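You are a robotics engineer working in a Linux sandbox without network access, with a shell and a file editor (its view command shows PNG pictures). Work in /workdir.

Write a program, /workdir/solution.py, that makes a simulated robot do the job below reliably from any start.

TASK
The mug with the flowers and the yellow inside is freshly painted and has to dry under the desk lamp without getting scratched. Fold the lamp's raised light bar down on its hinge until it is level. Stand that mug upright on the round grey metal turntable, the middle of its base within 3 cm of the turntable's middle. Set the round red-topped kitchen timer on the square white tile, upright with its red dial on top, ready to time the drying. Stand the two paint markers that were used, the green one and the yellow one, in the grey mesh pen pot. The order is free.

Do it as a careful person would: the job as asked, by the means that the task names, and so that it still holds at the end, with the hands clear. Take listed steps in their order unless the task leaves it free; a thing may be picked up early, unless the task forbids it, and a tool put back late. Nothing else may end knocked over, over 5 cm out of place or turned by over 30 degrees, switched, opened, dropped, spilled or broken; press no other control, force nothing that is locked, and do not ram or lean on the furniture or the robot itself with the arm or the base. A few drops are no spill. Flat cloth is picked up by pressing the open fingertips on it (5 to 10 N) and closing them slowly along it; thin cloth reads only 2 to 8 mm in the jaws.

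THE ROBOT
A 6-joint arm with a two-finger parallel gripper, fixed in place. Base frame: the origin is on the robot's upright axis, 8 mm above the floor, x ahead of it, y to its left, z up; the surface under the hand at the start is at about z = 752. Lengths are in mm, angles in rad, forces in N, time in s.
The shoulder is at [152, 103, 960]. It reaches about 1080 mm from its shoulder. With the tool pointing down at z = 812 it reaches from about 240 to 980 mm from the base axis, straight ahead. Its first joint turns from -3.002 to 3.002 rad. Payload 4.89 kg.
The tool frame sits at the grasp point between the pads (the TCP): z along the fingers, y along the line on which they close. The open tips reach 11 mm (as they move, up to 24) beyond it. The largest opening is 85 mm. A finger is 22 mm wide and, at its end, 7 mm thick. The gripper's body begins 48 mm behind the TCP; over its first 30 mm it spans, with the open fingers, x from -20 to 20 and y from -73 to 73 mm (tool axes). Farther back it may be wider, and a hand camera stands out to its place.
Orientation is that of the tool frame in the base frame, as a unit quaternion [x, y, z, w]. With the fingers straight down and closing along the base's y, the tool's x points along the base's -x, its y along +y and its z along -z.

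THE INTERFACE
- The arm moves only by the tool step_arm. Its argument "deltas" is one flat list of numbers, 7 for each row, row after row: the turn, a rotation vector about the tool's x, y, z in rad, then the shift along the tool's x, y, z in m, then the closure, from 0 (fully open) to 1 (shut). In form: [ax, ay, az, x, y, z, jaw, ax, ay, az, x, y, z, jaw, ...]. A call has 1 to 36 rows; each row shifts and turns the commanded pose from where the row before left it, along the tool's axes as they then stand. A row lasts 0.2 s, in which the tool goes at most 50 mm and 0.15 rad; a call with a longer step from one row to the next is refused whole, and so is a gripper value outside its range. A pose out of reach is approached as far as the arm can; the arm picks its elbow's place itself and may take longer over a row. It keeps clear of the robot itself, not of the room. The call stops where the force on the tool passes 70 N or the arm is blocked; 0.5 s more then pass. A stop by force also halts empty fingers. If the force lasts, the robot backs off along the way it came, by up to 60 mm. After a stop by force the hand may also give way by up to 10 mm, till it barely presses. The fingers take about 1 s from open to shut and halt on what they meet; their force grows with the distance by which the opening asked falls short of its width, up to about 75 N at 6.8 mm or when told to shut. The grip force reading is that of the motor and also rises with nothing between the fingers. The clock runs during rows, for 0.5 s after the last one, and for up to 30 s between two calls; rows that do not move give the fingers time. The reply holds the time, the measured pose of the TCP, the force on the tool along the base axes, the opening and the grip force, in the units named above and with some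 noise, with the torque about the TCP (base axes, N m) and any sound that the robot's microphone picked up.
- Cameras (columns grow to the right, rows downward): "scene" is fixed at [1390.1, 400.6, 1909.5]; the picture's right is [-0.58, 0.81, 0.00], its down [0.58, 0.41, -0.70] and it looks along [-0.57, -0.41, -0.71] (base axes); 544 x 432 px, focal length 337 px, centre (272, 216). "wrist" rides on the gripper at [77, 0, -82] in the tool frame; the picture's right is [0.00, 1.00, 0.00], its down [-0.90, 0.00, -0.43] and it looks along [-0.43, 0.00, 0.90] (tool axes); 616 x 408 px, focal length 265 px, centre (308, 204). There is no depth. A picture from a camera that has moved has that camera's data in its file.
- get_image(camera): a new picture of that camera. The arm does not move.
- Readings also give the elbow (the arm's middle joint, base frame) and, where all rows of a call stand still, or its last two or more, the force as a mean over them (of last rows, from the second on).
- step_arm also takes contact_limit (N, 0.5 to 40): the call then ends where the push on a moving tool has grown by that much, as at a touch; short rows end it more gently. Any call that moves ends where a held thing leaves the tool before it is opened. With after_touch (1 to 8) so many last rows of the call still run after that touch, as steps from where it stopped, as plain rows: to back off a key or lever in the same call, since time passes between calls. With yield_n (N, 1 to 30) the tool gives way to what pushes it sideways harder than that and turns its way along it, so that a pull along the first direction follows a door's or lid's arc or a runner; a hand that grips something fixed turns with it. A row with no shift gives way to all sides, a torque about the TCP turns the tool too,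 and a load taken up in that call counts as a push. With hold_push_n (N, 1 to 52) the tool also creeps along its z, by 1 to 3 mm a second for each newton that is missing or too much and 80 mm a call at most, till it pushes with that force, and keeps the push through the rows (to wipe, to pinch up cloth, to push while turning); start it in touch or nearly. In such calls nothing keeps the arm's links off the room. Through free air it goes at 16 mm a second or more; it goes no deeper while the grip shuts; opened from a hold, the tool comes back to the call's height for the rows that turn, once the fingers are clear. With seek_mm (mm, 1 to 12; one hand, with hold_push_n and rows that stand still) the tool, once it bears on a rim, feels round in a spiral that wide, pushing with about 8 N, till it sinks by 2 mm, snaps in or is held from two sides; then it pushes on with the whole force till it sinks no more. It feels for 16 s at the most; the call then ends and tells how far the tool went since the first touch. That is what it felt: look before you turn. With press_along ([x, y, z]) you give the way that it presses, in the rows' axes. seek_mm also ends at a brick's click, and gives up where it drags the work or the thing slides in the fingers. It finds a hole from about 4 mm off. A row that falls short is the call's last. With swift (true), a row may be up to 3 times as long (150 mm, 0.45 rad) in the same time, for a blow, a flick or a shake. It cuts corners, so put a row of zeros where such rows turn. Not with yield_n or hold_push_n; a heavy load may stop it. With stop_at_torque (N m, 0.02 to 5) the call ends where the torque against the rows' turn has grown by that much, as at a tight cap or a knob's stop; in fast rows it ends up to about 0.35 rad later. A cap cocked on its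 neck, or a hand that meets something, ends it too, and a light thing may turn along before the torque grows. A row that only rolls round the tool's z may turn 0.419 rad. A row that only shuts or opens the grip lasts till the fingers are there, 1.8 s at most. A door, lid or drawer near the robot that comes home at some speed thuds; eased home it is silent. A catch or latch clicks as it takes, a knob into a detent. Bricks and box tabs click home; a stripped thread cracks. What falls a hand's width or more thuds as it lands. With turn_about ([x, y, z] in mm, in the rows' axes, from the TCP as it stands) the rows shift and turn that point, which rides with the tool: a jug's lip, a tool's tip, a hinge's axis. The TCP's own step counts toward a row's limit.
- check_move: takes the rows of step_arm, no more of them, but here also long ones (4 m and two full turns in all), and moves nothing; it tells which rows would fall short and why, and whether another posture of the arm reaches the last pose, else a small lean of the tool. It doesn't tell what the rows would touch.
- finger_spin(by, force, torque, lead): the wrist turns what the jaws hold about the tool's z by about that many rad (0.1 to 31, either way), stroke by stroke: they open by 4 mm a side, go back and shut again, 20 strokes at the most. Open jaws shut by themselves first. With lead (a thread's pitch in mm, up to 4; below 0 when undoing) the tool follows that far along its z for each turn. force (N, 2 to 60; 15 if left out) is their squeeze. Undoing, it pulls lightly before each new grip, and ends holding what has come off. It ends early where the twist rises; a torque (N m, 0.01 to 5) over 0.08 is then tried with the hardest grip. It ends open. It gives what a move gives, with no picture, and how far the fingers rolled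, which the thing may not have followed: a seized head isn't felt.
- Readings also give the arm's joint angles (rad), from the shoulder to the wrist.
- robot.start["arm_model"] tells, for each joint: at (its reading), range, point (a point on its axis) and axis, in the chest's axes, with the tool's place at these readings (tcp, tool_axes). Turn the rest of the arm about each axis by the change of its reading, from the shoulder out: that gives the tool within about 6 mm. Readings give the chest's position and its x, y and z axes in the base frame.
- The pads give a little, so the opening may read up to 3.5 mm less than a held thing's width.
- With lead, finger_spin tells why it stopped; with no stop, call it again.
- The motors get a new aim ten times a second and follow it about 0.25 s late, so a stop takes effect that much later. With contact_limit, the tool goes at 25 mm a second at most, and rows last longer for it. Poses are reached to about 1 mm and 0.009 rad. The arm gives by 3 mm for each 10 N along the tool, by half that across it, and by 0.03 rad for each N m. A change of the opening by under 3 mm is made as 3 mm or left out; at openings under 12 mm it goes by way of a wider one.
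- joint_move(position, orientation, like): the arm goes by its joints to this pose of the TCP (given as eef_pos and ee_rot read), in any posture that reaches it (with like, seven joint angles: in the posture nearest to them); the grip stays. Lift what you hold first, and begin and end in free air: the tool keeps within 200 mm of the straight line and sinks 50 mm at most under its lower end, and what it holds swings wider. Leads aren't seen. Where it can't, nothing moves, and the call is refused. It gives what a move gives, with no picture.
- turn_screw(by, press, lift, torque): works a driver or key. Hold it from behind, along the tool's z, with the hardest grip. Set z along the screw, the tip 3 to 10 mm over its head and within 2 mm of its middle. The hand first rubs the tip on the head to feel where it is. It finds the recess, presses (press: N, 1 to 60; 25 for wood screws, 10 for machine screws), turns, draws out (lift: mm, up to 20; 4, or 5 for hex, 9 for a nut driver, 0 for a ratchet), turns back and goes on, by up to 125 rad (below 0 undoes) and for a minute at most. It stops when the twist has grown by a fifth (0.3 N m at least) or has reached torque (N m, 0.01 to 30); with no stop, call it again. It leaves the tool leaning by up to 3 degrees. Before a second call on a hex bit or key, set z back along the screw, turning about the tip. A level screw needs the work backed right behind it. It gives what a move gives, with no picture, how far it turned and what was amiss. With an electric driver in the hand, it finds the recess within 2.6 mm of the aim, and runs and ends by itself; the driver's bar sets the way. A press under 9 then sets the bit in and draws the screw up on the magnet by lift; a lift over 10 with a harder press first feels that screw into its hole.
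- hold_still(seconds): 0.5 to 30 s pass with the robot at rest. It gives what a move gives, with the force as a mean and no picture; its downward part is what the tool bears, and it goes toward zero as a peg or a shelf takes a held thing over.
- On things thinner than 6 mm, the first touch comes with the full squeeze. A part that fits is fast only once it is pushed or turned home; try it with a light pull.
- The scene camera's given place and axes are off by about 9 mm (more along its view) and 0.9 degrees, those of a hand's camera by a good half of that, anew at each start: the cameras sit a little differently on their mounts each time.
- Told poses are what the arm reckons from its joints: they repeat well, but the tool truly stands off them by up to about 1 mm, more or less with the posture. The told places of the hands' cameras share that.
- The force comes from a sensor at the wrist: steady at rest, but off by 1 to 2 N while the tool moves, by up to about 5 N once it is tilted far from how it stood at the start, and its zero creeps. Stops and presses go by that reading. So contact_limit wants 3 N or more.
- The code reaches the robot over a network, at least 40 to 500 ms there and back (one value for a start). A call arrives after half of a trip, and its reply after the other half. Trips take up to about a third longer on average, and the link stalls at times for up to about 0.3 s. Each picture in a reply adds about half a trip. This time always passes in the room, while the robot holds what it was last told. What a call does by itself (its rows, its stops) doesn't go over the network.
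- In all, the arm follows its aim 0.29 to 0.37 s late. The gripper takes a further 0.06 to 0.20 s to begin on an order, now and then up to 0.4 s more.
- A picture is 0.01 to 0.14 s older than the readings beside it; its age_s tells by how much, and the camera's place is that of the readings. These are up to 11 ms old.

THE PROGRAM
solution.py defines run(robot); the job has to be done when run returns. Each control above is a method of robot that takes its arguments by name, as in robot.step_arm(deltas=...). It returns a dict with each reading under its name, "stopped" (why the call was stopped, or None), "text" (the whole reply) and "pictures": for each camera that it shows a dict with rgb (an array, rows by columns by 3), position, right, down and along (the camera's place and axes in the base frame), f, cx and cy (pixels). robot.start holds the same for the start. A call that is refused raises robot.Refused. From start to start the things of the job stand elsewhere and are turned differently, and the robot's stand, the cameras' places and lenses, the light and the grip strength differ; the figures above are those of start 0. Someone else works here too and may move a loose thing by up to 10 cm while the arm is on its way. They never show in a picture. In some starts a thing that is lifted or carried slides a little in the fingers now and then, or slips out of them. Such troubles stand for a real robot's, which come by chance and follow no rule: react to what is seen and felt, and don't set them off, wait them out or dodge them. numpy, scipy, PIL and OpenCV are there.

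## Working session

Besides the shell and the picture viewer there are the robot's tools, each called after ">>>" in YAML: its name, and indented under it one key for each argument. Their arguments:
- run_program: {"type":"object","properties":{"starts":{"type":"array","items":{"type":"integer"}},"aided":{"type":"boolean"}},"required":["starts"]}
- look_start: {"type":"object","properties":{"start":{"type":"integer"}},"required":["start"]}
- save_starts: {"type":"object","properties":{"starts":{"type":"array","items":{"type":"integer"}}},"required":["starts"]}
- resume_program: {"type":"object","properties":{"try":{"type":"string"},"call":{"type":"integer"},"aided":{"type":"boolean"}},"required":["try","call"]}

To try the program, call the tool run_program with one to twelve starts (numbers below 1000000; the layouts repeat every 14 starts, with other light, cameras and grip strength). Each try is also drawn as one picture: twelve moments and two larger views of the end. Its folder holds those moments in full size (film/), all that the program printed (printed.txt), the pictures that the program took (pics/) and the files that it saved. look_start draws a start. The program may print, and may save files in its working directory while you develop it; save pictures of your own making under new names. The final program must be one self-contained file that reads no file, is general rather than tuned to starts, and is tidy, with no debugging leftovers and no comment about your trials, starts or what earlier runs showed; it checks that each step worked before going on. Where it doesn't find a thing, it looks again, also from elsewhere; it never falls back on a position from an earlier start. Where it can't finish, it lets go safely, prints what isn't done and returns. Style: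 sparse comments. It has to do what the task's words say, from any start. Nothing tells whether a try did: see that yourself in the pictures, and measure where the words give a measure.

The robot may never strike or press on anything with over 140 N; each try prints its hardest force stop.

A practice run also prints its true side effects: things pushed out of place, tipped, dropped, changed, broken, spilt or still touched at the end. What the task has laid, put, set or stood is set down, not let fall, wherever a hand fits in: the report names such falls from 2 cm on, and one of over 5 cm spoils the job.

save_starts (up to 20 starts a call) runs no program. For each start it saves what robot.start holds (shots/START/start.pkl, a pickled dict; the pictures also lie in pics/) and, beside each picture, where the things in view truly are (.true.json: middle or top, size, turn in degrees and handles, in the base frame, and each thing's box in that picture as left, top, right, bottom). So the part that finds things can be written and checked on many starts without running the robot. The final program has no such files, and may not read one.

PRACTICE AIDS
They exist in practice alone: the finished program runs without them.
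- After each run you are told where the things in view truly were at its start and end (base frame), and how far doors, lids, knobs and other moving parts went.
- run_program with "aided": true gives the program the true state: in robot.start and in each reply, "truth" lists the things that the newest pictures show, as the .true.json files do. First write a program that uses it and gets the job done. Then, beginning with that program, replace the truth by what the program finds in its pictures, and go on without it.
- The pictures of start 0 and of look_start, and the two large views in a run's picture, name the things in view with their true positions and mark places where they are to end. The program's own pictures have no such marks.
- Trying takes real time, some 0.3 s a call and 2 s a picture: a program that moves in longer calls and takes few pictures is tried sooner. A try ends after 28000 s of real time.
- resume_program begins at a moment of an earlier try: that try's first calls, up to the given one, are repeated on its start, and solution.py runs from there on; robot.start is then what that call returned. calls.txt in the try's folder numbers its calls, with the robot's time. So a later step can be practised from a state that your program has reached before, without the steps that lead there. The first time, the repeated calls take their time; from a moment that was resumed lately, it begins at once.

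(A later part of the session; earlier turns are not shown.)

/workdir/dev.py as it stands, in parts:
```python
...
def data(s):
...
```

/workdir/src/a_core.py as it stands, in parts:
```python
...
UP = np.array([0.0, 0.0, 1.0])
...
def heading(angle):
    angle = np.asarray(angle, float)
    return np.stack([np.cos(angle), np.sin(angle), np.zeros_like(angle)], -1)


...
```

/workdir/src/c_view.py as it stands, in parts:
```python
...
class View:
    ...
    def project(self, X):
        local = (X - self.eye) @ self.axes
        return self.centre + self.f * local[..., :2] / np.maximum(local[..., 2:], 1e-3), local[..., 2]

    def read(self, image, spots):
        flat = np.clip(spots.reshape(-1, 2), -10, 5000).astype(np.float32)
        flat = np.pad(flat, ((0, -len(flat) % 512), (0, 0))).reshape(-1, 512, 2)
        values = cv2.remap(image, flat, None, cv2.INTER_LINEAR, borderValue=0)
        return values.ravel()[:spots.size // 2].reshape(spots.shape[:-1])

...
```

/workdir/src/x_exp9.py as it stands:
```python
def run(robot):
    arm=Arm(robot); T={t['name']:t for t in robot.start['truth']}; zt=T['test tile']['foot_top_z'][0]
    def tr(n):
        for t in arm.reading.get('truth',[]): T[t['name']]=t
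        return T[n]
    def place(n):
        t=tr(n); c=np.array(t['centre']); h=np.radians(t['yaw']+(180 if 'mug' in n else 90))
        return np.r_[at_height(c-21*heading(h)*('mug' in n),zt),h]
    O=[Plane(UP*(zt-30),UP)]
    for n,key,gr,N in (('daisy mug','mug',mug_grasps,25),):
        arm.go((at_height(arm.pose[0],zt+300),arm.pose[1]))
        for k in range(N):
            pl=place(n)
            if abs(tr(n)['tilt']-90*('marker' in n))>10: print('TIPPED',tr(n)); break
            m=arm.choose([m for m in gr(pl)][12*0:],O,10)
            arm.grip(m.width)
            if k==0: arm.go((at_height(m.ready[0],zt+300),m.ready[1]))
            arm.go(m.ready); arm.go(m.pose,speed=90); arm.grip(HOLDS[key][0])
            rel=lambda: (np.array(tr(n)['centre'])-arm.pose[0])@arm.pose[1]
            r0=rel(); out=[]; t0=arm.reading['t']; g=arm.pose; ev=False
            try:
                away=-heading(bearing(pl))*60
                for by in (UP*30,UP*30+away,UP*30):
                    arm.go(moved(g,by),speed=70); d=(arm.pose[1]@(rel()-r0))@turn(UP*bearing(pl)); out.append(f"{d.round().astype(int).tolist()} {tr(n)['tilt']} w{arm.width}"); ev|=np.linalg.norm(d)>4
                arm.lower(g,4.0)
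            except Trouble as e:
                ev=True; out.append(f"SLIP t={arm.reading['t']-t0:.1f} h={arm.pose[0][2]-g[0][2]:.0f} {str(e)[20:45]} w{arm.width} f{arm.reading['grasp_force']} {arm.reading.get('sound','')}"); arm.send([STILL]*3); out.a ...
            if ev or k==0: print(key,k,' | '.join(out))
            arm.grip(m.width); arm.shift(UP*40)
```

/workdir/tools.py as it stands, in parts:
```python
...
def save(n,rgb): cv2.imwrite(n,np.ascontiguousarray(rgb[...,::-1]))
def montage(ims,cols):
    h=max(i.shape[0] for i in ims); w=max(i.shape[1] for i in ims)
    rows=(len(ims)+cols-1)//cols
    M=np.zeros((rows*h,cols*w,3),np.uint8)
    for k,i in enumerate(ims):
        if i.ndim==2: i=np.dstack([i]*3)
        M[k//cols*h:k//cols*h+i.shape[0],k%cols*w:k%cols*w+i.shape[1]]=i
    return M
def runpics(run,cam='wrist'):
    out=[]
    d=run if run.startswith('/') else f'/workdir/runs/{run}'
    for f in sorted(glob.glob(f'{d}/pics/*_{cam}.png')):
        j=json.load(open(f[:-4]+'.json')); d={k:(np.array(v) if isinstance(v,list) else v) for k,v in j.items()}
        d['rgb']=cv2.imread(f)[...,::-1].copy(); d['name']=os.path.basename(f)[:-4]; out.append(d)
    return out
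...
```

>>> run_program:
  starts: [0,1,2,3]
  aided: true

```text
start 0: the program ran to its end; ended at 463 s after 258 calls; force stops 0; side effects: none; picture: runs/018_start0/film.png
truly, at the start (base frame, mm): light bar of the lamp middle [792.0, -369.0, 1280.0], turned to 60.0 degrees (shut 0.0, open 60.0); daisy mug middle [924.0, 400.0, 800.0], turned -135.0 degrees; middle of the banding wheel top [904.0, 141.0, 814.0], turned -135.0 degrees; kitchen timer middle [660.0, -301.0, 769.0], turned -103.0 degrees; test tile middle [743.0, 37.0, 755.0], turned 32.0 degrees; new green paint marker middle [542.0, 82.0, 758.0], turned -135.0 degrees; pen pot middle [464.0, -149.0, 801.0], turned 88.0 degrees; yellow paint marker middle [627.0, 166.0, 758.0], turned -135.0 degrees
truly, at the end (base frame, mm): light bar of the lamp middle [792.0, -369.0, 1280.0], turned to 60.0 degrees (shut 0.0, open 60.0); daisy mug middle [851.0, 472.0, 800.0], turned -173.0 degrees; middle of the banding wheel top [904.0, 141.0, 814.0], turned -135.0 degrees; kitchen timer middle [660.0, -301.0, 769.0], turned -103.0 degrees; test tile middle [743.0, 37.0, 755.0], turned 32.0 degrees; new green paint marker middle [542.0, 82.0, 758.0], turned -135.0 degrees; pen pot middle [464.0, -149.0, 801.0], turned 88.0 degrees; yellow paint marker middle [627.0, 166.0, 758.0], turned -135.0 degrees; black paint marker middle [1058.0, 247.0, 758.0], turned 99.0 degrees; wheel head middle [904.0, 141.0, 808.0], turned to -0.0 degrees (shut 0.0, open 360.0); cap of the yellow marker middle [589.0, 205.0, 758.0], turned -135.0 degrees
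truly, parts that move: light bar of the lamp turns from 0 (shut) to 60 (open) degrees: 60 at the start, 60 to 60 on the way, 60 at the end; dial turns from 0 (shut) to 355 (open) degrees: 0 at the start, 0 to 0 on the way, 0 at the end; wheel head turns from 0 (shut) to 360 (open) degrees: -0 at the start, -0 to -0 on the way, -0 at the end
mug 0 [0, 0, -1] 2 w6.7 | [0, -1, 0] 2 w6.7 | [0, -1, -1] 2 w6.7
mug 1 SLIP t=1.6 h=30 (stopped in row 6: the he w0.0 f51.1  | (array([-1.,  1.,  0.,  0.]), 0)
mug 3 SLIP t=1.9 h=30 (stopped in row 6: the he w0.0 f49.8  | (array([-8.2 , 23.92,  0.  , -0.17]), 0)
mug 7 SLIP t=1.9 h=30 (stopped in row 6: the he w0.0 f50.5  | (array([-10.36,  25.64,   0.  ,  -0.03]), 0)
mug 8 [1, 0, 0] 1 w6.5 | [4, -1, 0] 4 w6.5 | [4, -1, 0] 4 w6.5
mug 12 [0, 0, 0] 1 w6.5 | SLIP t=4.0 h=30 (stopped in row 8: the he w0.0 f50.2  | (array([-37.  ,  -3.51,   0.  ,  -0.28]), 0)
mug 13 [0, 1, 0] 1 w6.7 | SLIP t=3.6 h=31 (stopped in row 6: the he w0.0 f60.1  | (array([-21.34,   8.17,   0.  ,  -0.1 ]), 0)
mug 16 SLIP t=1.6 h=30 (stopped in row 6: the he w0.0 f37.6  | (array([0.12, 2.91, 0.  , 0.05]), 0)
mug 19 SLIP t=1.5 h=30 (stopped in row 6: the he w0.0 f49.6  | (array([0.05, 1.64, 0.  , 0.02]), 0)

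start 1: the program ran to its end; ended at 508 s after 270 calls; force stops 0; side effects: none; picture: runs/018_start1/film.png
truly, at the start (base frame, mm): light bar of the lamp middle [755.0, -363.0, 1298.0], turned to 60.0 degrees (shut 0.0, open 60.0); daisy mug middle [882.0, 418.0, 818.0], turned -139.0 degrees; middle of the banding wheel top [895.0, 140.0, 832.0], turned -139.0 degrees; kitchen timer middle [477.0, -36.0, 787.0], turned 16.0 degrees; test tile middle [749.0, -28.0, 773.0], turned -131.0 degrees; new green paint marker middle [529.0, 101.0, 776.0], turned -139.0 degrees; pen pot middle [677.0, 64.0, 819.0], turned -58.0 degrees; yellow paint marker middle [619.0, 180.0, 776.0], turned -139.0 degrees
truly, at the end (base frame, mm): light bar of the lamp middle [755.0, -363.0, 1298.0], turned to 60.0 degrees (shut 0.0, open 60.0); daisy mug middle [822.0, 475.0, 818.0], turned -135.0 degrees; middle of the banding wheel top [895.0, 140.0, 832.0], turned -139.0 degrees; kitchen timer middle [477.0, -36.0, 787.0], turned 16.0 degrees; test tile middle [749.0, -28.0, 773.0], turned -131.0 degrees; new green paint marker middle [529.0, 101.0, 776.0], turned -139.0 degrees; pen pot middle [677.0, 64.0, 819.0], turned -58.0 degrees; yellow paint marker middle [619.0, 180.0, 776.0], turned -139.0 degrees; cap of the yellow marker middle [583.0, 221.0, 776.0], turned -139.0 degrees; wheel head middle [895.0, 140.0, 825.0], turned to -0.0 degrees (shut 0.0, open 360.0); black paint marker middle [1054.0, 238.0, 776.0], turned 96.0 degrees; banding wheel middle [895.0, 140.0, 790.0], turned -139.0 degrees
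truly, parts that move: light bar of the lamp turns from 0 (shut) to 60 (open) degrees: 60 at the start, 60 to 60 on the way, 60 at the end; dial turns from 0 (shut) to 355 (open) degrees: 0 at the start, 0 to 0 on the way, 0 at the end; wheel head turns from 0 (shut) to 360 (open) degrees: -0 at the start, -0 to -0 on the way, -0 at the end
mug 0 [0, 1, 0] 0 w6.5 | SLIP t=4.0 h=31 (stopped in row 8: the he w0.0 f48.7  | (array([-42.61,   1.05,   0.  ,  -0.49]), 0)
mug 7 SLIP t=1.9 h=30 (stopped in row 6: the he w0.0 f37.8  | (array([-7.37, 17.04,  0.  ,  0.66]), 0)
mug 16 SLIP t=2.0 h=30 (stopped in row 6: the he w0.0 f48.9  | (array([-0.49,  1.47,  0.  ,  0.03]), 0)

start 2: the program ran to its end; ended at 499 s after 277 calls; force stops 0; side effects: none; picture: runs/018_start2/film.png
truly, at the start (base frame, mm): light bar of the lamp middle [788.0, -408.0, 1292.0], turned to 60.0 degrees (shut 0.0, open 60.0); daisy mug middle [980.0, 393.0, 812.0], turned -139.0 degrees; middle of the banding wheel top [930.0, 94.0, 826.0], turned -139.0 degrees; kitchen timer middle [560.0, -308.0, 781.0], turned 59.0 degrees; test tile middle [759.0, -81.0, 767.0], turned -108.0 degrees; new green paint marker middle [565.0, 57.0, 770.0], turned -139.0 degrees; pen pot middle [477.0, 34.0, 813.0], turned -137.0 degrees; yellow paint marker middle [655.0, 136.0, 770.0], turned -139.0 degrees
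truly, at the end (base frame, mm): light bar of the lamp middle [788.0, -408.0, 1292.0], turned to 60.0 degrees (shut 0.0, open 60.0); daisy mug middle [980.0, 445.0, 812.0], turned -122.0 degrees; middle of the banding wheel top [930.0, 94.0, 826.0], turned -139.0 degrees; kitchen timer middle [560.0, -308.0, 781.0], turned 59.0 degrees; test tile middle [759.0, -81.0, 767.0], turned -108.0 degrees; pen pot middle [477.0, 34.0, 813.0], turned -137.0 degrees; yellow paint marker middle [655.0, 136.0, 770.0], turned -139.0 degrees; black paint marker middle [1090.0, 191.0, 770.0], turned 96.0 degrees; wheel head middle [930.0, 94.0, 820.0], turned to -0.0 degrees (shut 0.0, open 360.0); sunset mug middle [1252.0, 189.0, 796.0], turned -132.0 degrees
truly, parts that move: light bar of the lamp turns from 0 (shut) to 60 (open) degrees: 60 at the start, 60 to 60 on the way, 60 at the end; dial turns from 0 (shut) to 355 (open) degrees: 0 at the start, 0 to 0 on the way, 0 at the end; wheel head turns from 0 (shut) to 360 (open) degrees: -0 at the start, -0 to -0 on the way, -0 at the end
mug 0 [0, 0, 0] 1 w6.8 | [0, -1, 0] 1 w6.8 | [0, -1, 1] 1 w6.8

start 3: the program ran to its end; ended at 584 s after 277 calls; force stops 0; side effects: none; picture: runs/018_start3/film.png
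truly, at the start (base frame, mm): light bar of the lamp middle [807.0, -273.0, 1288.0], turned to 60.0 degrees (shut 0.0, open 60.0); daisy mug middle [686.0, 436.0, 807.0], turned -130.0 degrees; middle of the banding wheel top [870.0, 246.0, 821.0], turned -130.0 degrees; kitchen timer middle [490.0, 55.0, 776.0], turned 13.0 degrees; test tile middle [717.0, 91.0, 762.0], turned -137.0 degrees; new green paint marker middle [515.0, 152.0, 765.0], turned -130.0 degrees; pen pot middle [404.0, -29.0, 808.0], turned -140.0 degrees; yellow paint marker middle [592.0, 244.0, 765.0], turned -130.0 degrees
truly, at the end (base frame, mm): light bar of the lamp middle [807.0, -273.0, 1288.0], turned to 60.0 degrees (shut 0.0, open 60.0); daisy mug middle [689.0, 467.0, 807.0], turned -127.0 degrees; middle of the banding wheel top [870.0, 246.0, 821.0], turned -130.0 degrees; test tile middle [717.0, 91.0, 762.0], turned -137.0 degrees; new green paint marker middle [515.0, 152.0, 765.0], turned -130.0 degrees; pen pot middle [404.0, -29.0, 808.0], turned -140.0 degrees; yellow paint marker middle [592.0, 244.0, 765.0], turned -130.0 degrees; cap of the yellow marker middle [551.0, 279.0, 765.0], turned -130.0 degrees; wheel head middle [870.0, 246.0, 815.0], turned to -0.0 degrees (shut 0.0, open 360.0); banding wheel middle [870.0, 246.0, 779.0], turned -130.0 degrees; black paint marker middle [1013.0, 366.0, 765.0], turned 105.0 degrees; cap of the black marker middle [832.0, 103.0, 765.0], turned -103.0 degrees
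truly, parts that move: light bar of the lamp turns from 0 (shut) to 60 (open) degrees: 60 at the start, 60 to 60 on the way, 60 at the end; dial turns from 0 (shut) to 355 (open) degrees: 0 at the start, 0 to 0 on the way, 0 at the end; wheel head turns from 0 (shut) to 360 (open) degrees: -0 at the start, -0 to -0 on the way, -0 at the end
mug 0 [0, 0, 0] 1 w6.8 | [0, 0, 0] 1 w6.8 | [0, 0, 0] 1 w6.8
```

```bash
cd /workdir; sed -e 's/arm.go(m.ready); arm.go(m.pose,speed=90)/arm.go(m.ready); arm.go(moved(m.pose,-UP*14+m.pose[1][:,2]*[5,5,0]),speed=90)/; s/UP\*30/UP*40/g; s/arm.shift(UP\*40)/arm.shift(UP*55)/' src/x_exp9.py > src/x_exp10.py; cat src/[a-w]_*.py src/x_exp10.py > solution.py
```

```text
(no output)
```

>>> run_program:
  starts: [0,1]
  aided: true

```text
start 0: the program ran to its end; ended at 536 s after 276 calls; force stops 0; side effects: none; picture: runs/019_start0/film.png
truly, at the start (base frame, mm): light bar of the lamp middle [792.0, -369.0, 1280.0], turned to 60.0 degrees (shut 0.0, open 60.0); daisy mug middle [924.0, 400.0, 800.0], turned -135.0 degrees; middle of the banding wheel top [904.0, 141.0, 814.0], turned -135.0 degrees; kitchen timer middle [660.0, -301.0, 769.0], turned -103.0 degrees; test tile middle [743.0, 37.0, 755.0], turned 32.0 degrees; new green paint marker middle [542.0, 82.0, 758.0], turned -135.0 degrees; pen pot middle [464.0, -149.0, 801.0], turned 88.0 degrees; yellow paint marker middle [627.0, 166.0, 758.0], turned -135.0 degrees
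truly, at the end (base frame, mm): light bar of the lamp middle [792.0, -369.0, 1280.0], turned to 60.0 degrees (shut 0.0, open 60.0); daisy mug middle [844.0, 409.0, 800.0], turned 145.0 degrees; middle of the banding wheel top [904.0, 141.0, 814.0], turned -135.0 degrees; kitchen timer middle [660.0, -301.0, 769.0], turned -103.0 degrees; test tile middle [743.0, 37.0, 755.0], turned 32.0 degrees; new green paint marker middle [542.0, 82.0, 758.0], turned -135.0 degrees; pen pot middle [464.0, -149.0, 801.0], turned 88.0 degrees; yellow paint marker middle [627.0, 166.0, 758.0], turned -135.0 degrees; wheel head middle [904.0, 141.0, 808.0], turned to -0.0 degrees (shut 0.0, open 360.0); black paint marker middle [1058.0, 247.0, 758.0], turned 99.0 degrees; cap of the yellow marker middle [589.0, 205.0, 758.0], turned -135.0 degrees
truly, parts that move: light bar of the lamp turns from 0 (shut) to 60 (open) degrees: 60 at the start, 60 to 60 on the way, 60 at the end; dial turns from 0 (shut) to 355 (open) degrees: 0 at the start, 0 to 0 on the way, 0 at the end; wheel head turns from 0 (shut) to 360 (open) degrees: -0 at the start, -0 to -0 on the way, -0 at the end
mug 0 [0, -1, 0] 1 w8.9 | [0, 0, 0] 1 w8.9 | [0, 0, 0] 1 w8.9
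mug 10 [-1, 0, 1] 1 w8.4 | SLIP t=4.0 h=40 (stopped in row 8: the he w0.0 f35.7  | (array([-39.37,  -6.33,   0.  ,   5.52]), 0)

start 1: the program ran to its end; ended at 548 s after 275 calls; force stops 0; side effects: none; picture: runs/019_start1/film.png
truly, at the start (base frame, mm): light bar of the lamp middle [755.0, -363.0, 1298.0], turned to 60.0 degrees (shut 0.0, open 60.0); daisy mug middle [882.0, 418.0, 818.0], turned -139.0 degrees; middle of the banding wheel top [895.0, 140.0, 832.0], turned -139.0 degrees; kitchen timer middle [477.0, -36.0, 787.0], turned 16.0 degrees; test tile middle [749.0, -28.0, 773.0], turned -131.0 degrees; new green paint marker middle [529.0, 101.0, 776.0], turned -139.0 degrees; pen pot middle [677.0, 64.0, 819.0], turned -58.0 degrees; yellow paint marker middle [619.0, 180.0, 776.0], turned -139.0 degrees
truly, at the end (base frame, mm): light bar of the lamp middle [755.0, -363.0, 1298.0], turned to 60.0 degrees (shut 0.0, open 60.0); daisy mug middle [862.0, 430.0, 818.0], turned -173.0 degrees; middle of the banding wheel top [895.0, 140.0, 832.0], turned -139.0 degrees; kitchen timer middle [477.0, -36.0, 787.0], turned 16.0 degrees; test tile middle [749.0, -28.0, 773.0], turned -131.0 degrees; new green paint marker middle [529.0, 101.0, 776.0], turned -139.0 degrees; pen pot middle [677.0, 64.0, 819.0], turned -58.0 degrees; yellow paint marker middle [619.0, 180.0, 776.0], turned -139.0 degrees; wheel head middle [895.0, 140.0, 825.0], turned to -0.0 degrees (shut 0.0, open 360.0); black paint marker middle [1054.0, 238.0, 776.0], turned 96.0 degrees; banding wheel middle [895.0, 140.0, 790.0], turned -139.0 degrees; cap of the yellow marker middle [583.0, 221.0, 776.0], turned -139.0 degrees
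truly, parts that move: light bar of the lamp turns from 0 (shut) to 60 (open) degrees: 60 at the start, 60 to 60 on the way, 60 at the end; dial turns from 0 (shut) to 355 (open) degrees: 0 at the start, 0 to 0 on the way, 0 at the end; wheel head turns from 0 (shut) to 360 (open) degrees: -0 at the start, -0 to -0 on the way, -0 at the end
mug 0 [0, 0, 0] 1 w8.3 | [0, 0, 0] 1 w8.3 | [0, -1, 0] 1 w8.3
mug 9 SLIP t=2.3 h=40 (stopped in row 6: the he w0.0 f43.6  | (array([ 3.79,  4.07,  0.  , -0.16]), 0)
mug 10 [4, -1, 0] 5 w7.5 | [4, 0, 0] 5 w7.5 | [4, -1, 0] 5 w7.5
mug 14 [2, 5, -35] 11 w3.9 | [3, 6, -35] 11 w3.9 | [1, 5, -38] 10 w2.3 | SLIP t=7.5 h=37 t of the fingers w0.0 f48.6  | (array([ 18.51, -29.51,   0.  ,   0.23]), 0)
```

```bash
cd /workdir; python3 - <<'E'
from dev import *
rows=[]
for s in (3,4,7):
    V,t=data(s); m=t['mug']
    a=np.linspace(0,2*np.pi,1030); z=np.linspace(96,0,384)
    out=heading(a+m[3]); X=m[:3]+out[None]*41+z[:,None,None]*UP
    best=np.zeros(X.shape[:2]); im=np.zeros(X.shape,np.uint8)
    for v in V:
        sp,d=v.project(X); e=v.eye-X; q=(e*out[None]).sum(2)/(e**2).sum(2)*(v.read(v.free,sp)>0.99)*(d>20)
        c=np.dstack([v.read(np.ascontiguousarray(v.rgb[...,k]),sp) for k in range(3)]); im[q>best]=c[q>best]; best=np.maximum(best,q)
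    rows.append(cv2.resize(im,None,fx=0.6,fy=0.6))
P=runpics('015_start0'); print([ (i,p['name']) for i,p in enumerate(P[:24])])
save('tmp/a.png',montage([np.vstack(rows),np.vstack([P[17]['rgb'],P[18]['rgb']])],2))
E
```

```text
[(0, '000_wrist'), (1, '002_wrist'), (2, '005_wrist'), (3, '007_wrist'), (4, '010_wrist'), (5, '012_wrist'), (6, '015_wrist'), (7, '017_wrist'), (8, '020_wrist'), (9, '023_wrist'), (10, '025_wrist'), (11, '028_wrist'), (12, '032_wrist'), (13, '040_wrist'), (14, '043_wrist'), (15, '052_wrist'), (16, '055_wrist'), (17, '059_wrist'), (18, '066_wrist'), (19, '069_wrist'), (20, '077_wrist'), (21, '080_wrist'), (22, '083_wrist'), (23, '092_wrist')]
```

View /workdir/tmp/a.png

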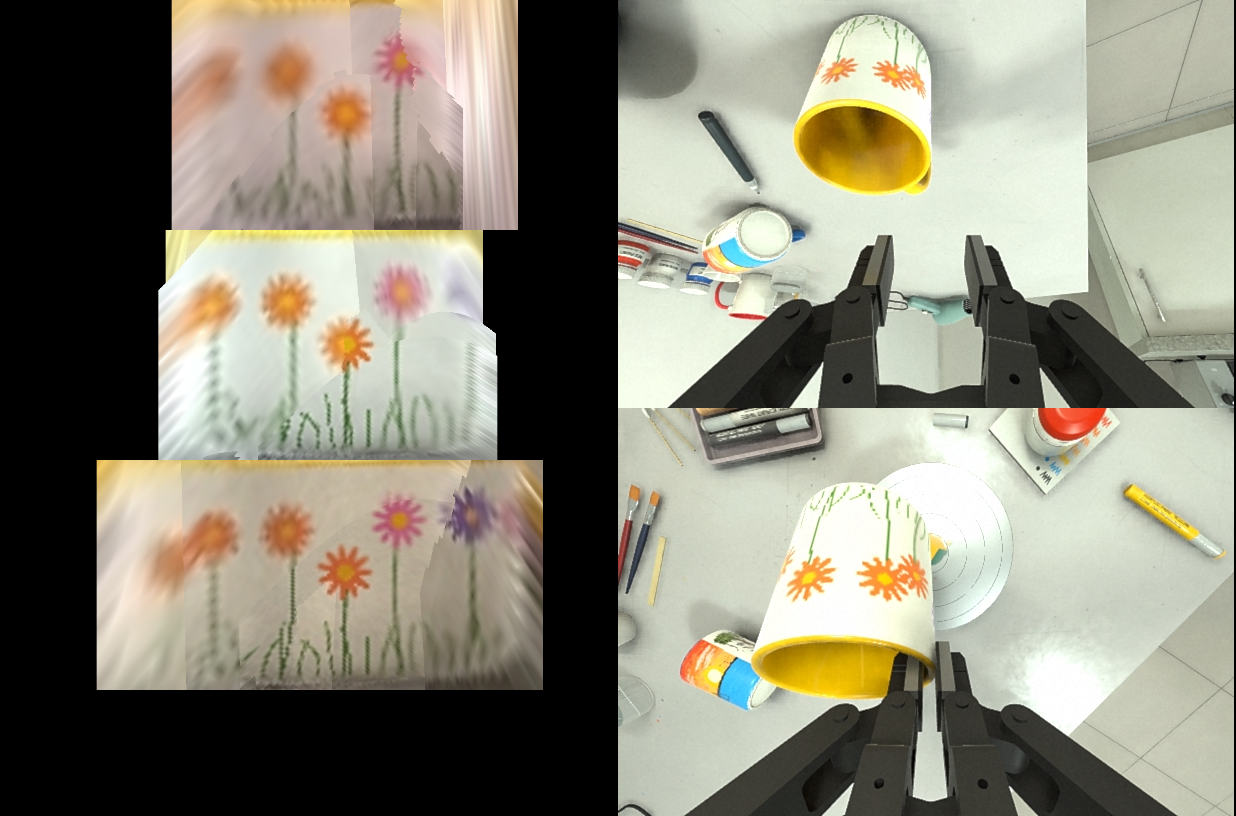

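```bash
cd /workdir && ls && ls src runs && cat src/a_core.py src/b_arm.py
```

```text
build.sh
data
dev.py
pics
runs
shots
solution.py
src
start0
t1.py
t2.py
t3.py
t4.py
t5.py
t6.py
t7.py
t8.py
tmp
tools.py
runs:
002_start1
003_start0
004_start0
005_start0
006_start0
007_start0
008_start0
009_start2
009_start5
010_start1
010_start10
010_start11
010_start12
010_start13
010_start14
010_start3
010_start4
010_start6
010_start7
010_start8
010_start9
011_start1
011_start2
011_start3
011_start4
011_start5
011_start6
011_start7
012_start10
012_start11
012_start12
012_start13
012_start14
012_start8
012_start9
013_start6
013_start7
014_start0
015_start0
016_start0
017_start0
018_start0
018_start1
018_start2
018_start3
019_start0
019_start1

src:
a_core.py
b_arm.py
c_view.py
d_find.py
e_desk.py
f_job.py
w_debug.py
x_common.py
x_exp1.py
x_exp10.py
x_exp2.py
x_exp3.py
x_exp4.py
x_exp5.py
x_exp6.py
x_exp7.py
x_exp8.py
x_exp9.py
"""Sets up a painted mug to dry: mug on the turntable, timer on the tile, markers in the pot, lamp level.

Lengths are in mm and angles in rad, in the robot's base frame.
"""
import itertools
from contextlib import suppress
from dataclasses import dataclass
from functools import partial

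import cv2
import numpy as np
from scipy import ndimage
from scipy.optimize import least_squares
from scipy.spatial.transform import Rotation

UP = np.array([0.0, 0.0, 1.0])
TOOL_DOWN = np.diag([-1.0, 1.0, -1.0])
OPEN = 85.0
TABLE_GUESS = 758.0
STILL = (0.0,) * 6
CAMERA_AT = np.array([77.0, 0.0, -82.0])

MUG_R, MUG_WALL, MUG_H, MUG_HANDLE = 41.0, 5.0, 96.0, 83.0
WHEEL_R, WHEEL_H = 90.0, 62.0
TIMER_R, TIMER_H = 31.0, 60.0
TILE_HALF, TILE_H = 50.0, 6.0
POT_R, POT_H, POT_FLOOR = 40.0, 98.0, 4.0
PEN_R, PEN_FOOT, PEN_COLLAR, PEN_TOP = 6.2, 62.5, -34.0, -76.0
LAMP_BASE, POLE_H, BAR_LENGTH = (54.0, 79.0, 15.0), 385.0, 330.0
SPONGE = (45.0, 32.0, 33.0)
MARKERS = ("green marker", "yellow marker")


class Trouble(Exception):
    """A step did not work out; it may be tried again."""


class NoWay(Trouble):
    """The hand cannot get there."""


class Missing(Trouble):
    """A thing was looked for everywhere in vain."""


# ---------------------------------------------------------------- geometry

def unit(v):
    v = np.asarray(v, float)
    return v / np.linalg.norm(v, axis=-1, keepdims=True)


def heading(angle):
    angle = np.asarray(angle, float)
    return np.stack([np.cos(angle), np.sin(angle), np.zeros_like(angle)], -1)


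def bearing(v):
    return np.arctan2(v[1], v[0])


def wrap(angle):
    return (angle + np.pi) % (2 * np.pi) - np.pi


def turn(vector):
    return Rotation.from_rotvec(vector).as_matrix()


def at_height(p, z):
    return np.array([p[0], p[1], z], float)


def apart(a, b):
    return float(np.hypot(a[0] - b[0], a[1] - b[1]))


def tool_frame(yaw, tilt=0.0):
    """Fingers down and leaning by tilt toward yaw; the camera is on the side away from yaw."""
    return turn(UP * yaw) @ turn([0, -tilt, 0]) @ TOOL_DOWN


def looking(eye, target, yaw):
    """The tool pose that puts the camera at eye, with the target in the picture above the fingers."""
    R = tool_frame(yaw)
    ray, wanted = R @ unit([-0.23, 0.0, 0.97]), unit(target - eye)
    axis = np.cross(ray, wanted)
    R = turn(axis / max(np.linalg.norm(axis), 1e-9) * np.arctan2(np.linalg.norm(axis), ray @ wanted)) @ R
    return eye - R @ CAMERA_AT, R


def tip_reach(width):
    """How far the fingertips stand beyond the TCP at this opening."""
    return np.sqrt(57.2 ** 2 - (width / 2 - 5.2) ** 2) - 32.8


def beads(a, b, radius, gap=None):
    """A row of spheres (x, y, z, radius) from a to b."""
    a, b = np.asarray(a, float), np.asarray(b, float)
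    n = int(np.linalg.norm(b - a) / (gap or radius)) + 2
    return np.c_[np.linspace(a, b, n), np.full(n, radius)]


def drum_spheres(radius, height):
    """Spheres that fill an upright drum standing at the origin."""
    wall = heading(np.linspace(0, 2 * np.pi, 20, endpoint=False)) * (radius - 8)
    core = beads(UP * 0.8 * radius, UP * (height - 0.8 * radius), 0.8 * radius)
    return np.vstack([core, *(beads(p + UP * 8, p + UP * (height - 8), 10) for p in wall)])


def hand_spheres(width):
    """The gripper and its camera in the tool frame."""
    tip, half = tip_reach(width), width / 2
    crank = 0.59 - np.arcsin((half - 5.2) / 57.2)
    parts = [beads([0, 0, -100], [0, 0, -145], 42, 20), beads([77, -8, -92], [77, 8, -92], 24),
             beads([35, 0, -125], [70, 0, -105], 16)]
    parts += [beads([x, -14, -56], [x, 14, -56], 8) for x in (-12, 12)]
    for side in (-1, 1):
        for x in (-7.5, 0.0, 7.5):
            parts.append(beads([x, side * (half + 3.5), tip - 3.5], [x, side * (half + 3.5), tip - 36], 3.7, 5))
        for x in (-7, 7):
            joint = [x, side * (half + 25), tip - 51]
            parts.append(beads([x, side * (half + 9), tip - 24], joint, 7))
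            parts.append(beads(joint, [x, side * (30.6 + 31.7 * np.cos(crank)), 31.7 * np.sin(crank) - 83.5], 8))
        for x in (-13, 13):
            parts.append(beads([x, side * (half + 8), tip - 45], [x, side * 13, -78], 7))
    return np.vstack(parts)


class Kinematics:
    """Closed-form elbow-up solution for the arm, with its measures taken from the arm's own model."""

    def __init__(self, start):
        model = start["arm_model"]
        keep = [0, 1, 3, 4, 5, 6]
        point = np.array(model["point"])[keep] + np.array(start["chest position"])
        self.limits = np.array(model["range"])[keep]
        across = np.array(model["axis"][1])
        self.root = point[0]
        self.offsets = (point - self.root) @ across
        flat = point - np.outer(self.offsets, across)
        self.upper = np.linalg.norm(flat[2] - flat[1])
        self.fore = np.linalg.norm(flat[3] - flat[2])
        tcp = np.array(model["tcp"]) + np.array(start["chest position"])
        tool_z = Rotation.from_quat(start["ee_rot"]).as_matrix()[:, 2]
        self.tool = (tcp - point[4]) @ tool_z
        self.wrist = np.linalg.norm(tcp - self.tool * tool_z - point[4])

    def solve(self, P, R):
        """For n poses: the joint angles, the room left in them (below 0: out of reach) and the arm's spheres."""
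        z = R[:, :, 2]
        centre = P - self.tool * z
        rel = centre - self.root
        radius = np.maximum(np.hypot(rel[:, 0], rel[:, 1]), self.offsets[4] + 1)
        q1 = np.arctan2(rel[:, 1], rel[:, 0]) - np.arcsin(self.offsets[4] / radius)
        u, v = heading(q1), heading(q1 + np.pi / 2)
        q5 = np.arccos(np.clip((z * v).sum(1), -1, 1))
        pitch = np.arctan2((z * u).sum(1), -z[:, 2])
        link = u * np.cos(pitch)[:, None] + UP * np.sin(pitch)[:, None]
        q6 = np.arctan2((R[:, :, 1] * link).sum(1), -(R[:, :, 0] * link).sum(1))
        knuckle = centre - self.wrist * link
        out, rise = ((knuckle - self.root) * u).sum(1), knuckle[:, 2] - self.root[2]
        bend = (out ** 2 + rise ** 2 - self.upper ** 2 - self.fore ** 2) / (2 * self.upper * self.fore)
        q3 = np.arccos(np.clip(bend, -1, 1))
        q2 = np.arctan2(out, rise) - np.arctan2(self.fore * np.sin(q3), self.upper + self.fore * np.cos(q3))
        q = np.stack([q1, q2, q3, pitch + q2 + q3, q5, q6], 1)
        room = np.minimum(q - self.limits[:, 0], self.limits[:, 1] - q).min(1)
        stretch = self.upper + self.fore - np.hypot(out, rise)
        room = np.minimum.reduce([room, stretch / 200, np.sin(q5) - 0.3, (radius - 230) / 200])
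        elbow = self.root + self.upper * (u * np.sin(q2)[:, None] + UP * np.cos(q2)[:, None])
        inner = knuckle - v * (self.offsets[4] - self.offsets[3])
        rods = [(elbow + v * self.offsets[1], elbow, 65, 3), (elbow + v * self.offsets[2], inner, 48, 9),
                (inner - 15 * v, knuckle, 48, 4), (knuckle - 15 * link, centre, 48, 4),
                (centre - 15 * z, centre + 85 * z, 46, 4)]
        spheres = [np.c_[a + (b - a) * s, np.full(len(P), r)] for a, b, r, n in rods for s in np.linspace(0, 1, n)]
        return q, room, np.stack(spheres, 1)


@dataclass
class Drum:
    """An upright round obstacle; with a wall it is an open tube."""
    top: np.ndarray
    radius: float
    wall: float = 0.0

    def distance(self, X):
        side = np.hypot(X[..., 0] - self.top[0], X[..., 1] - self.top[1]) - self.radius
        if self.wall:
            side = np.abs(side + self.wall / 2) - self.wall / 2
        above = X[..., 2] - self.top[2]
        return np.hypot(np.maximum(side, 0), np.maximum(above, 0)) + np.minimum(np.maximum(side, above), 0)


@dataclass
class Rod:
    a: np.ndarray
    b: np.ndarray
    radius: float

    def distance(self, X):
        d = self.b - self.a
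        s = np.clip((X - self.a) @ d / (d @ d), 0, 1)
        return np.linalg.norm(X - self.a - s[..., None] * d, axis=-1) - self.radius


@dataclass
class Block:
    centre: np.ndarray
    yaw: float
    half: tuple

    def distance(self, X):
        d = np.abs((X - self.centre) @ turn(UP * self.yaw)) - self.half
        return np.linalg.norm(np.maximum(d, 0), axis=-1) + np.minimum(d.max(-1), 0)


@dataclass
class Plane:
    point: np.ndarray
    normal: np.ndarray

    def distance(self, X):
        return (X - self.point) @ self.normal


def carried(spheres, P, R):
    """Spheres of the tool frame, placed at each of n poses."""
    X = np.einsum("nij,kj->nki", R, spheres[:, :3]) + P[:, None]
    return np.concatenate([X, np.broadcast_to(spheres[None, :, 3:], X.shape[:2] + (1,))], 2)


def gaps(spheres, obstacles):
    """For each obstacle, its distance from the nearest sphere."""
    return np.array([(o.distance(spheres[..., :3]) - spheres[..., 3]).min() for o in obstacles])


def moved(pose, by):
    return pose[0] + by, pose[1]


def split_turn(p, R):
    """A tool orientation as (yaw, lean x, lean y), the yaw counted from the way to p."""
    q = Rotation.from_matrix(R @ TOOL_DOWN).as_quat()
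    yaw = 2 * np.arctan2(q[2], q[3])
    ahead = bearing(p) - 0.2
    yaw = ahead + wrap(yaw - ahead)
    lean = Rotation.from_matrix(turn(-UP * yaw) @ R @ TOOL_DOWN).as_rotvec()
    return np.array([yaw, lean[0], lean[1]])


def sweep(poses, step=20.0, turn_step=0.08, ease=False):
    """Poses along straight lines through the given ones; a held upright thing stays upright."""
    Ps, Rs = [poses[0][0][None]], [poses[0][1][None]]
    for (p0, R0), (p1, R1) in zip(poses, poses[1:]):
        a0, a1 = split_turn(p0, R0), split_turn(p1, R1)
        swing = np.hypot(a1[0] - a0[0], np.linalg.norm(a1[1:] - a0[1:]))
        n = max(np.linalg.norm(p1 - p0) / step, swing / turn_step)
        if n < 1e-3:
            continue
        pace = np.ones(int(np.ceil(n)))
        if ease and n > 2:
            pace = np.r_[0.3, 0.7, pace[:-2], 0.7, 0.3]
        s = (np.cumsum(pace) / pace.sum())[:, None]
        a = a0 + (a1 - a0) * s
        Ps.append(p0 + (p1 - p0) * s)
        Rs.append(turn(a[:, :1] * UP) @ turn(np.c_[a[:, 1:], 0 * s]) @ TOOL_DOWN)
    return np.vstack(Ps), np.vstack(Rs)


# ---------------------------------------------------------------- motion

@dataclass
class Move:
    """A way to take or leave a thing: a last look from ready, then from above to pose, and off to leave."""
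    cost: float
    width: float
    ready: tuple
    above: tuple
    pose: tuple
    leave: tuple


class Arm:
    """Moves the tool along planned lines and keeps the newest readings."""

    def __init__(self, robot):
        self.robot = robot
        self.kin = Kinematics(robot.start)
        self.reading = robot.start
        self.asked = OPEN
        self.load = np.zeros((0, 4))
        self.aim = self.pose

    @property
    def pose(self):
        return np.array(self.reading["eef_pos"], float), Rotation.from_quat(self.reading["ee_rot"]).as_matrix()

    @property
    def width(self):
        return float(self.reading["grip_width"])

    def hand(self, width=None):
        return np.vstack([hand_spheres(self.width if width is None else width), self.load])

    def clearances(self, poses, obstacles, hand, slack=0.06):
        """The least distance to each obstacle along the poses; far below zero where they are out of reach."""
        P, R = sweep(poses, 12.0)
        q, room, links = self.kin.solve(P, R)
        if room.min() < slack or (len(q) > 1 and np.abs(np.diff(q, axis=0)).max() > 0.6):
            return np.full(len(obstacles), -1e3)
        return np.minimum(gaps(links, obstacles) - 15, gaps(carried(hand, P, R), obstacles))

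    def send(self, rows, **options):
        deltas = [float(x) for row in rows for x in (*row, 1 - self.asked / OPEN)]
        try:
            self.reading = self.robot.step_arm(deltas=deltas, **options)
        except self.robot.Refused as refusal:
            raise Trouble(f"a move was refused ({refusal})") from refusal
        if self.reading["stopped"]:
            self.aim = self.pose
        return self.reading["stopped"]

    def follow(self, poses, speed=200.0, trust=0.5, **options):
        """Goes through the poses; returns why it was stopped, if it was.

        Rows count from the commanded pose, which is tracked in self.aim; trust is how far the
        measured pose may correct it afterwards (0 while something holds the tool off its aim).
        """
        P, R = sweep([self.aim, *poses], speed * 0.2, min(0.14, speed * 0.001), ease=speed > 50)
        rows = [(*Rotation.from_matrix(R[i].T @ R[i + 1]).as_rotvec(), *(R[i].T @ (P[i + 1] - P[i]) / 1000))
                for i in range(len(P) - 1)]
        rows += [STILL] * (not options or not rows)
        for first in range(0, len(rows), 36):
            stopped = self.send(rows[first:first + 36], **options)
            if stopped:
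                return stopped
        p, Q = self.pose
        off = Rotation.from_matrix(R[-1].T @ Q).as_rotvec()
        self.aim = P[-1] + trust * (p - P[-1]), R[-1] @ turn(trust * off)
        return None

    def go(self, *poses, speed=200.0):
        for _ in range(3):
            stopped = self.follow(poses, speed)
            if stopped:
                raise Trouble(f"the arm was stopped ({stopped})")
            if np.linalg.norm(self.pose[0] - poses[-1][0]) < 3:
                return
            poses, speed = poses[-1:], 50.0
        if np.linalg.norm(self.pose[0] - poses[-1][0]) > 8:
            raise Trouble("the arm fell short of its aim")

    def shift(self, by, speed=100.0):
        self.go(moved(self.aim, by), speed=speed)

    def feel(self, pose, force, speed):
        """Moves slowly toward the pose; tells whether it touched something."""
        stopped = self.follow([pose], speed, contact_limit=force)
        if stopped and "left the tool" in stopped:
            raise Trouble("the thing slipped out of the fingers")
        return bool(stopped)

    def lower(self, pose, force, beyond=10.0, careful=8.0):
        """Feels its way down to the pose and beyond; returns how far above it the touch came, or None."""
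        slow, touch = moved(pose, UP * careful), np.inf
        for _ in range(4):
            touched = self.aim[0][2] > slow[0][2] + 4 and self.feel(slow, force, 25.0)
            if not touched and not self.feel(moved(pose, -UP * beyond), force, 10.0):
                return None
            before, touch = touch, self.pose[0][2] - pose[0][2]
            if touch < 4 or before - touch < 1.5:  # an early touch counts once it repeats
                break
        return touch

    def grip(self, width):
        self.asked = float(np.clip(width, 0, OPEN))
        self.send([STILL] * 2)

    def route(self, goal, obstacles, margin=30.0):
        """The lowest way to the goal that keeps clear of everything."""
        here, hand = self.pose, self.hand()
        ends = np.minimum(*(self.clearances([pose], obstacles, hand, 0.01) for pose in (here, goal)))
        ways = [[goal]]
        for rise, pull in itertools.product(range(0, 330, 30), (0.0, 0.3, 0.7)):
            top = max(here[0][2], goal[0][2]) + rise
            hub = np.array([520.0, 80.0, top])
            above = [at_height(pose[0], top) for pose in (here, goal)]
            above = [p + pull * (hub - p) for p in above]
            ways.append([(above[0], here[1]), (above[1], goal[1]), goal])
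        best, least_lack = None, np.inf
        for way in ways:
            room = self.clearances([here, *way], obstacles, hand, 0.01)
            lack = (np.minimum(margin, ends - 1) - room).max()
            if room.min() > -100 and (room >= np.minimum(8, ends - 2)).all() and lack < least_lack:
                best, least_lack = way, lack
                if lack <= 0:
                    break
        if best is None:
            raise NoWay("there is no free way")
        return best

    def travel(self, goal, obstacles):
        self.go(*self.route(goal, obstacles), speed=150.0 if len(self.load) else 230.0)

    def choose(self, moves, obstacles, enough):
        """The move that best trades clearance, up to enough, against its cost."""
        best, merit = None, -np.inf
        for move in sorted(moves, key=lambda move: move.cost):
            if enough - move.cost <= merit:
                break
            room = min(self.clearances([move.ready, move.above, move.pose], obstacles, self.hand(move.width)).min(),
                       self.clearances([move.pose, move.leave], obstacles, hand_spheres(move.width)).min(), enough)
            if room > 1.5 and room - move.cost > merit:
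                best, merit = move, room - move.cost
        if best is None:
            raise NoWay("there is no room for the hand")
        return best

    def viewpoint(self, target, distance, obstacles, side=None):
        """A free pose from which the camera sees the target, as nearly from above (or from that side) as may be."""
        ahead, hand = bearing(target), self.hand()
        options = []
        for slant, way, yaw in itertools.product(np.arange(0.1, 1.1, 0.15), *[(0.0, 0.6, -0.6, 1.2, -1.2)] * 2):
            ray = heading(ahead + way) * np.sin(slant) - UP * np.cos(slant)
            cost = slant + 0.05 * abs(way) + 0.1 * abs(yaw)
            if side is not None:
                cost = abs(slant - 0.55) + abs(way - side) + 0.1 * abs(yaw - way)
            options.append((cost, ray, ahead + yaw))
        for _, ray, yaw in sorted(options, key=lambda option: option[0]):
            eye = target - ray * distance
            pose = looking(eye, target, yaw)
            sight = beads(eye, target - ray * 130, 12)
            if self.clearances([pose], obstacles, hand).min() > 30 and gaps(sight, obstacles).min() > 0:
                return pose
        raise NoWay("there is no place to look from")
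```

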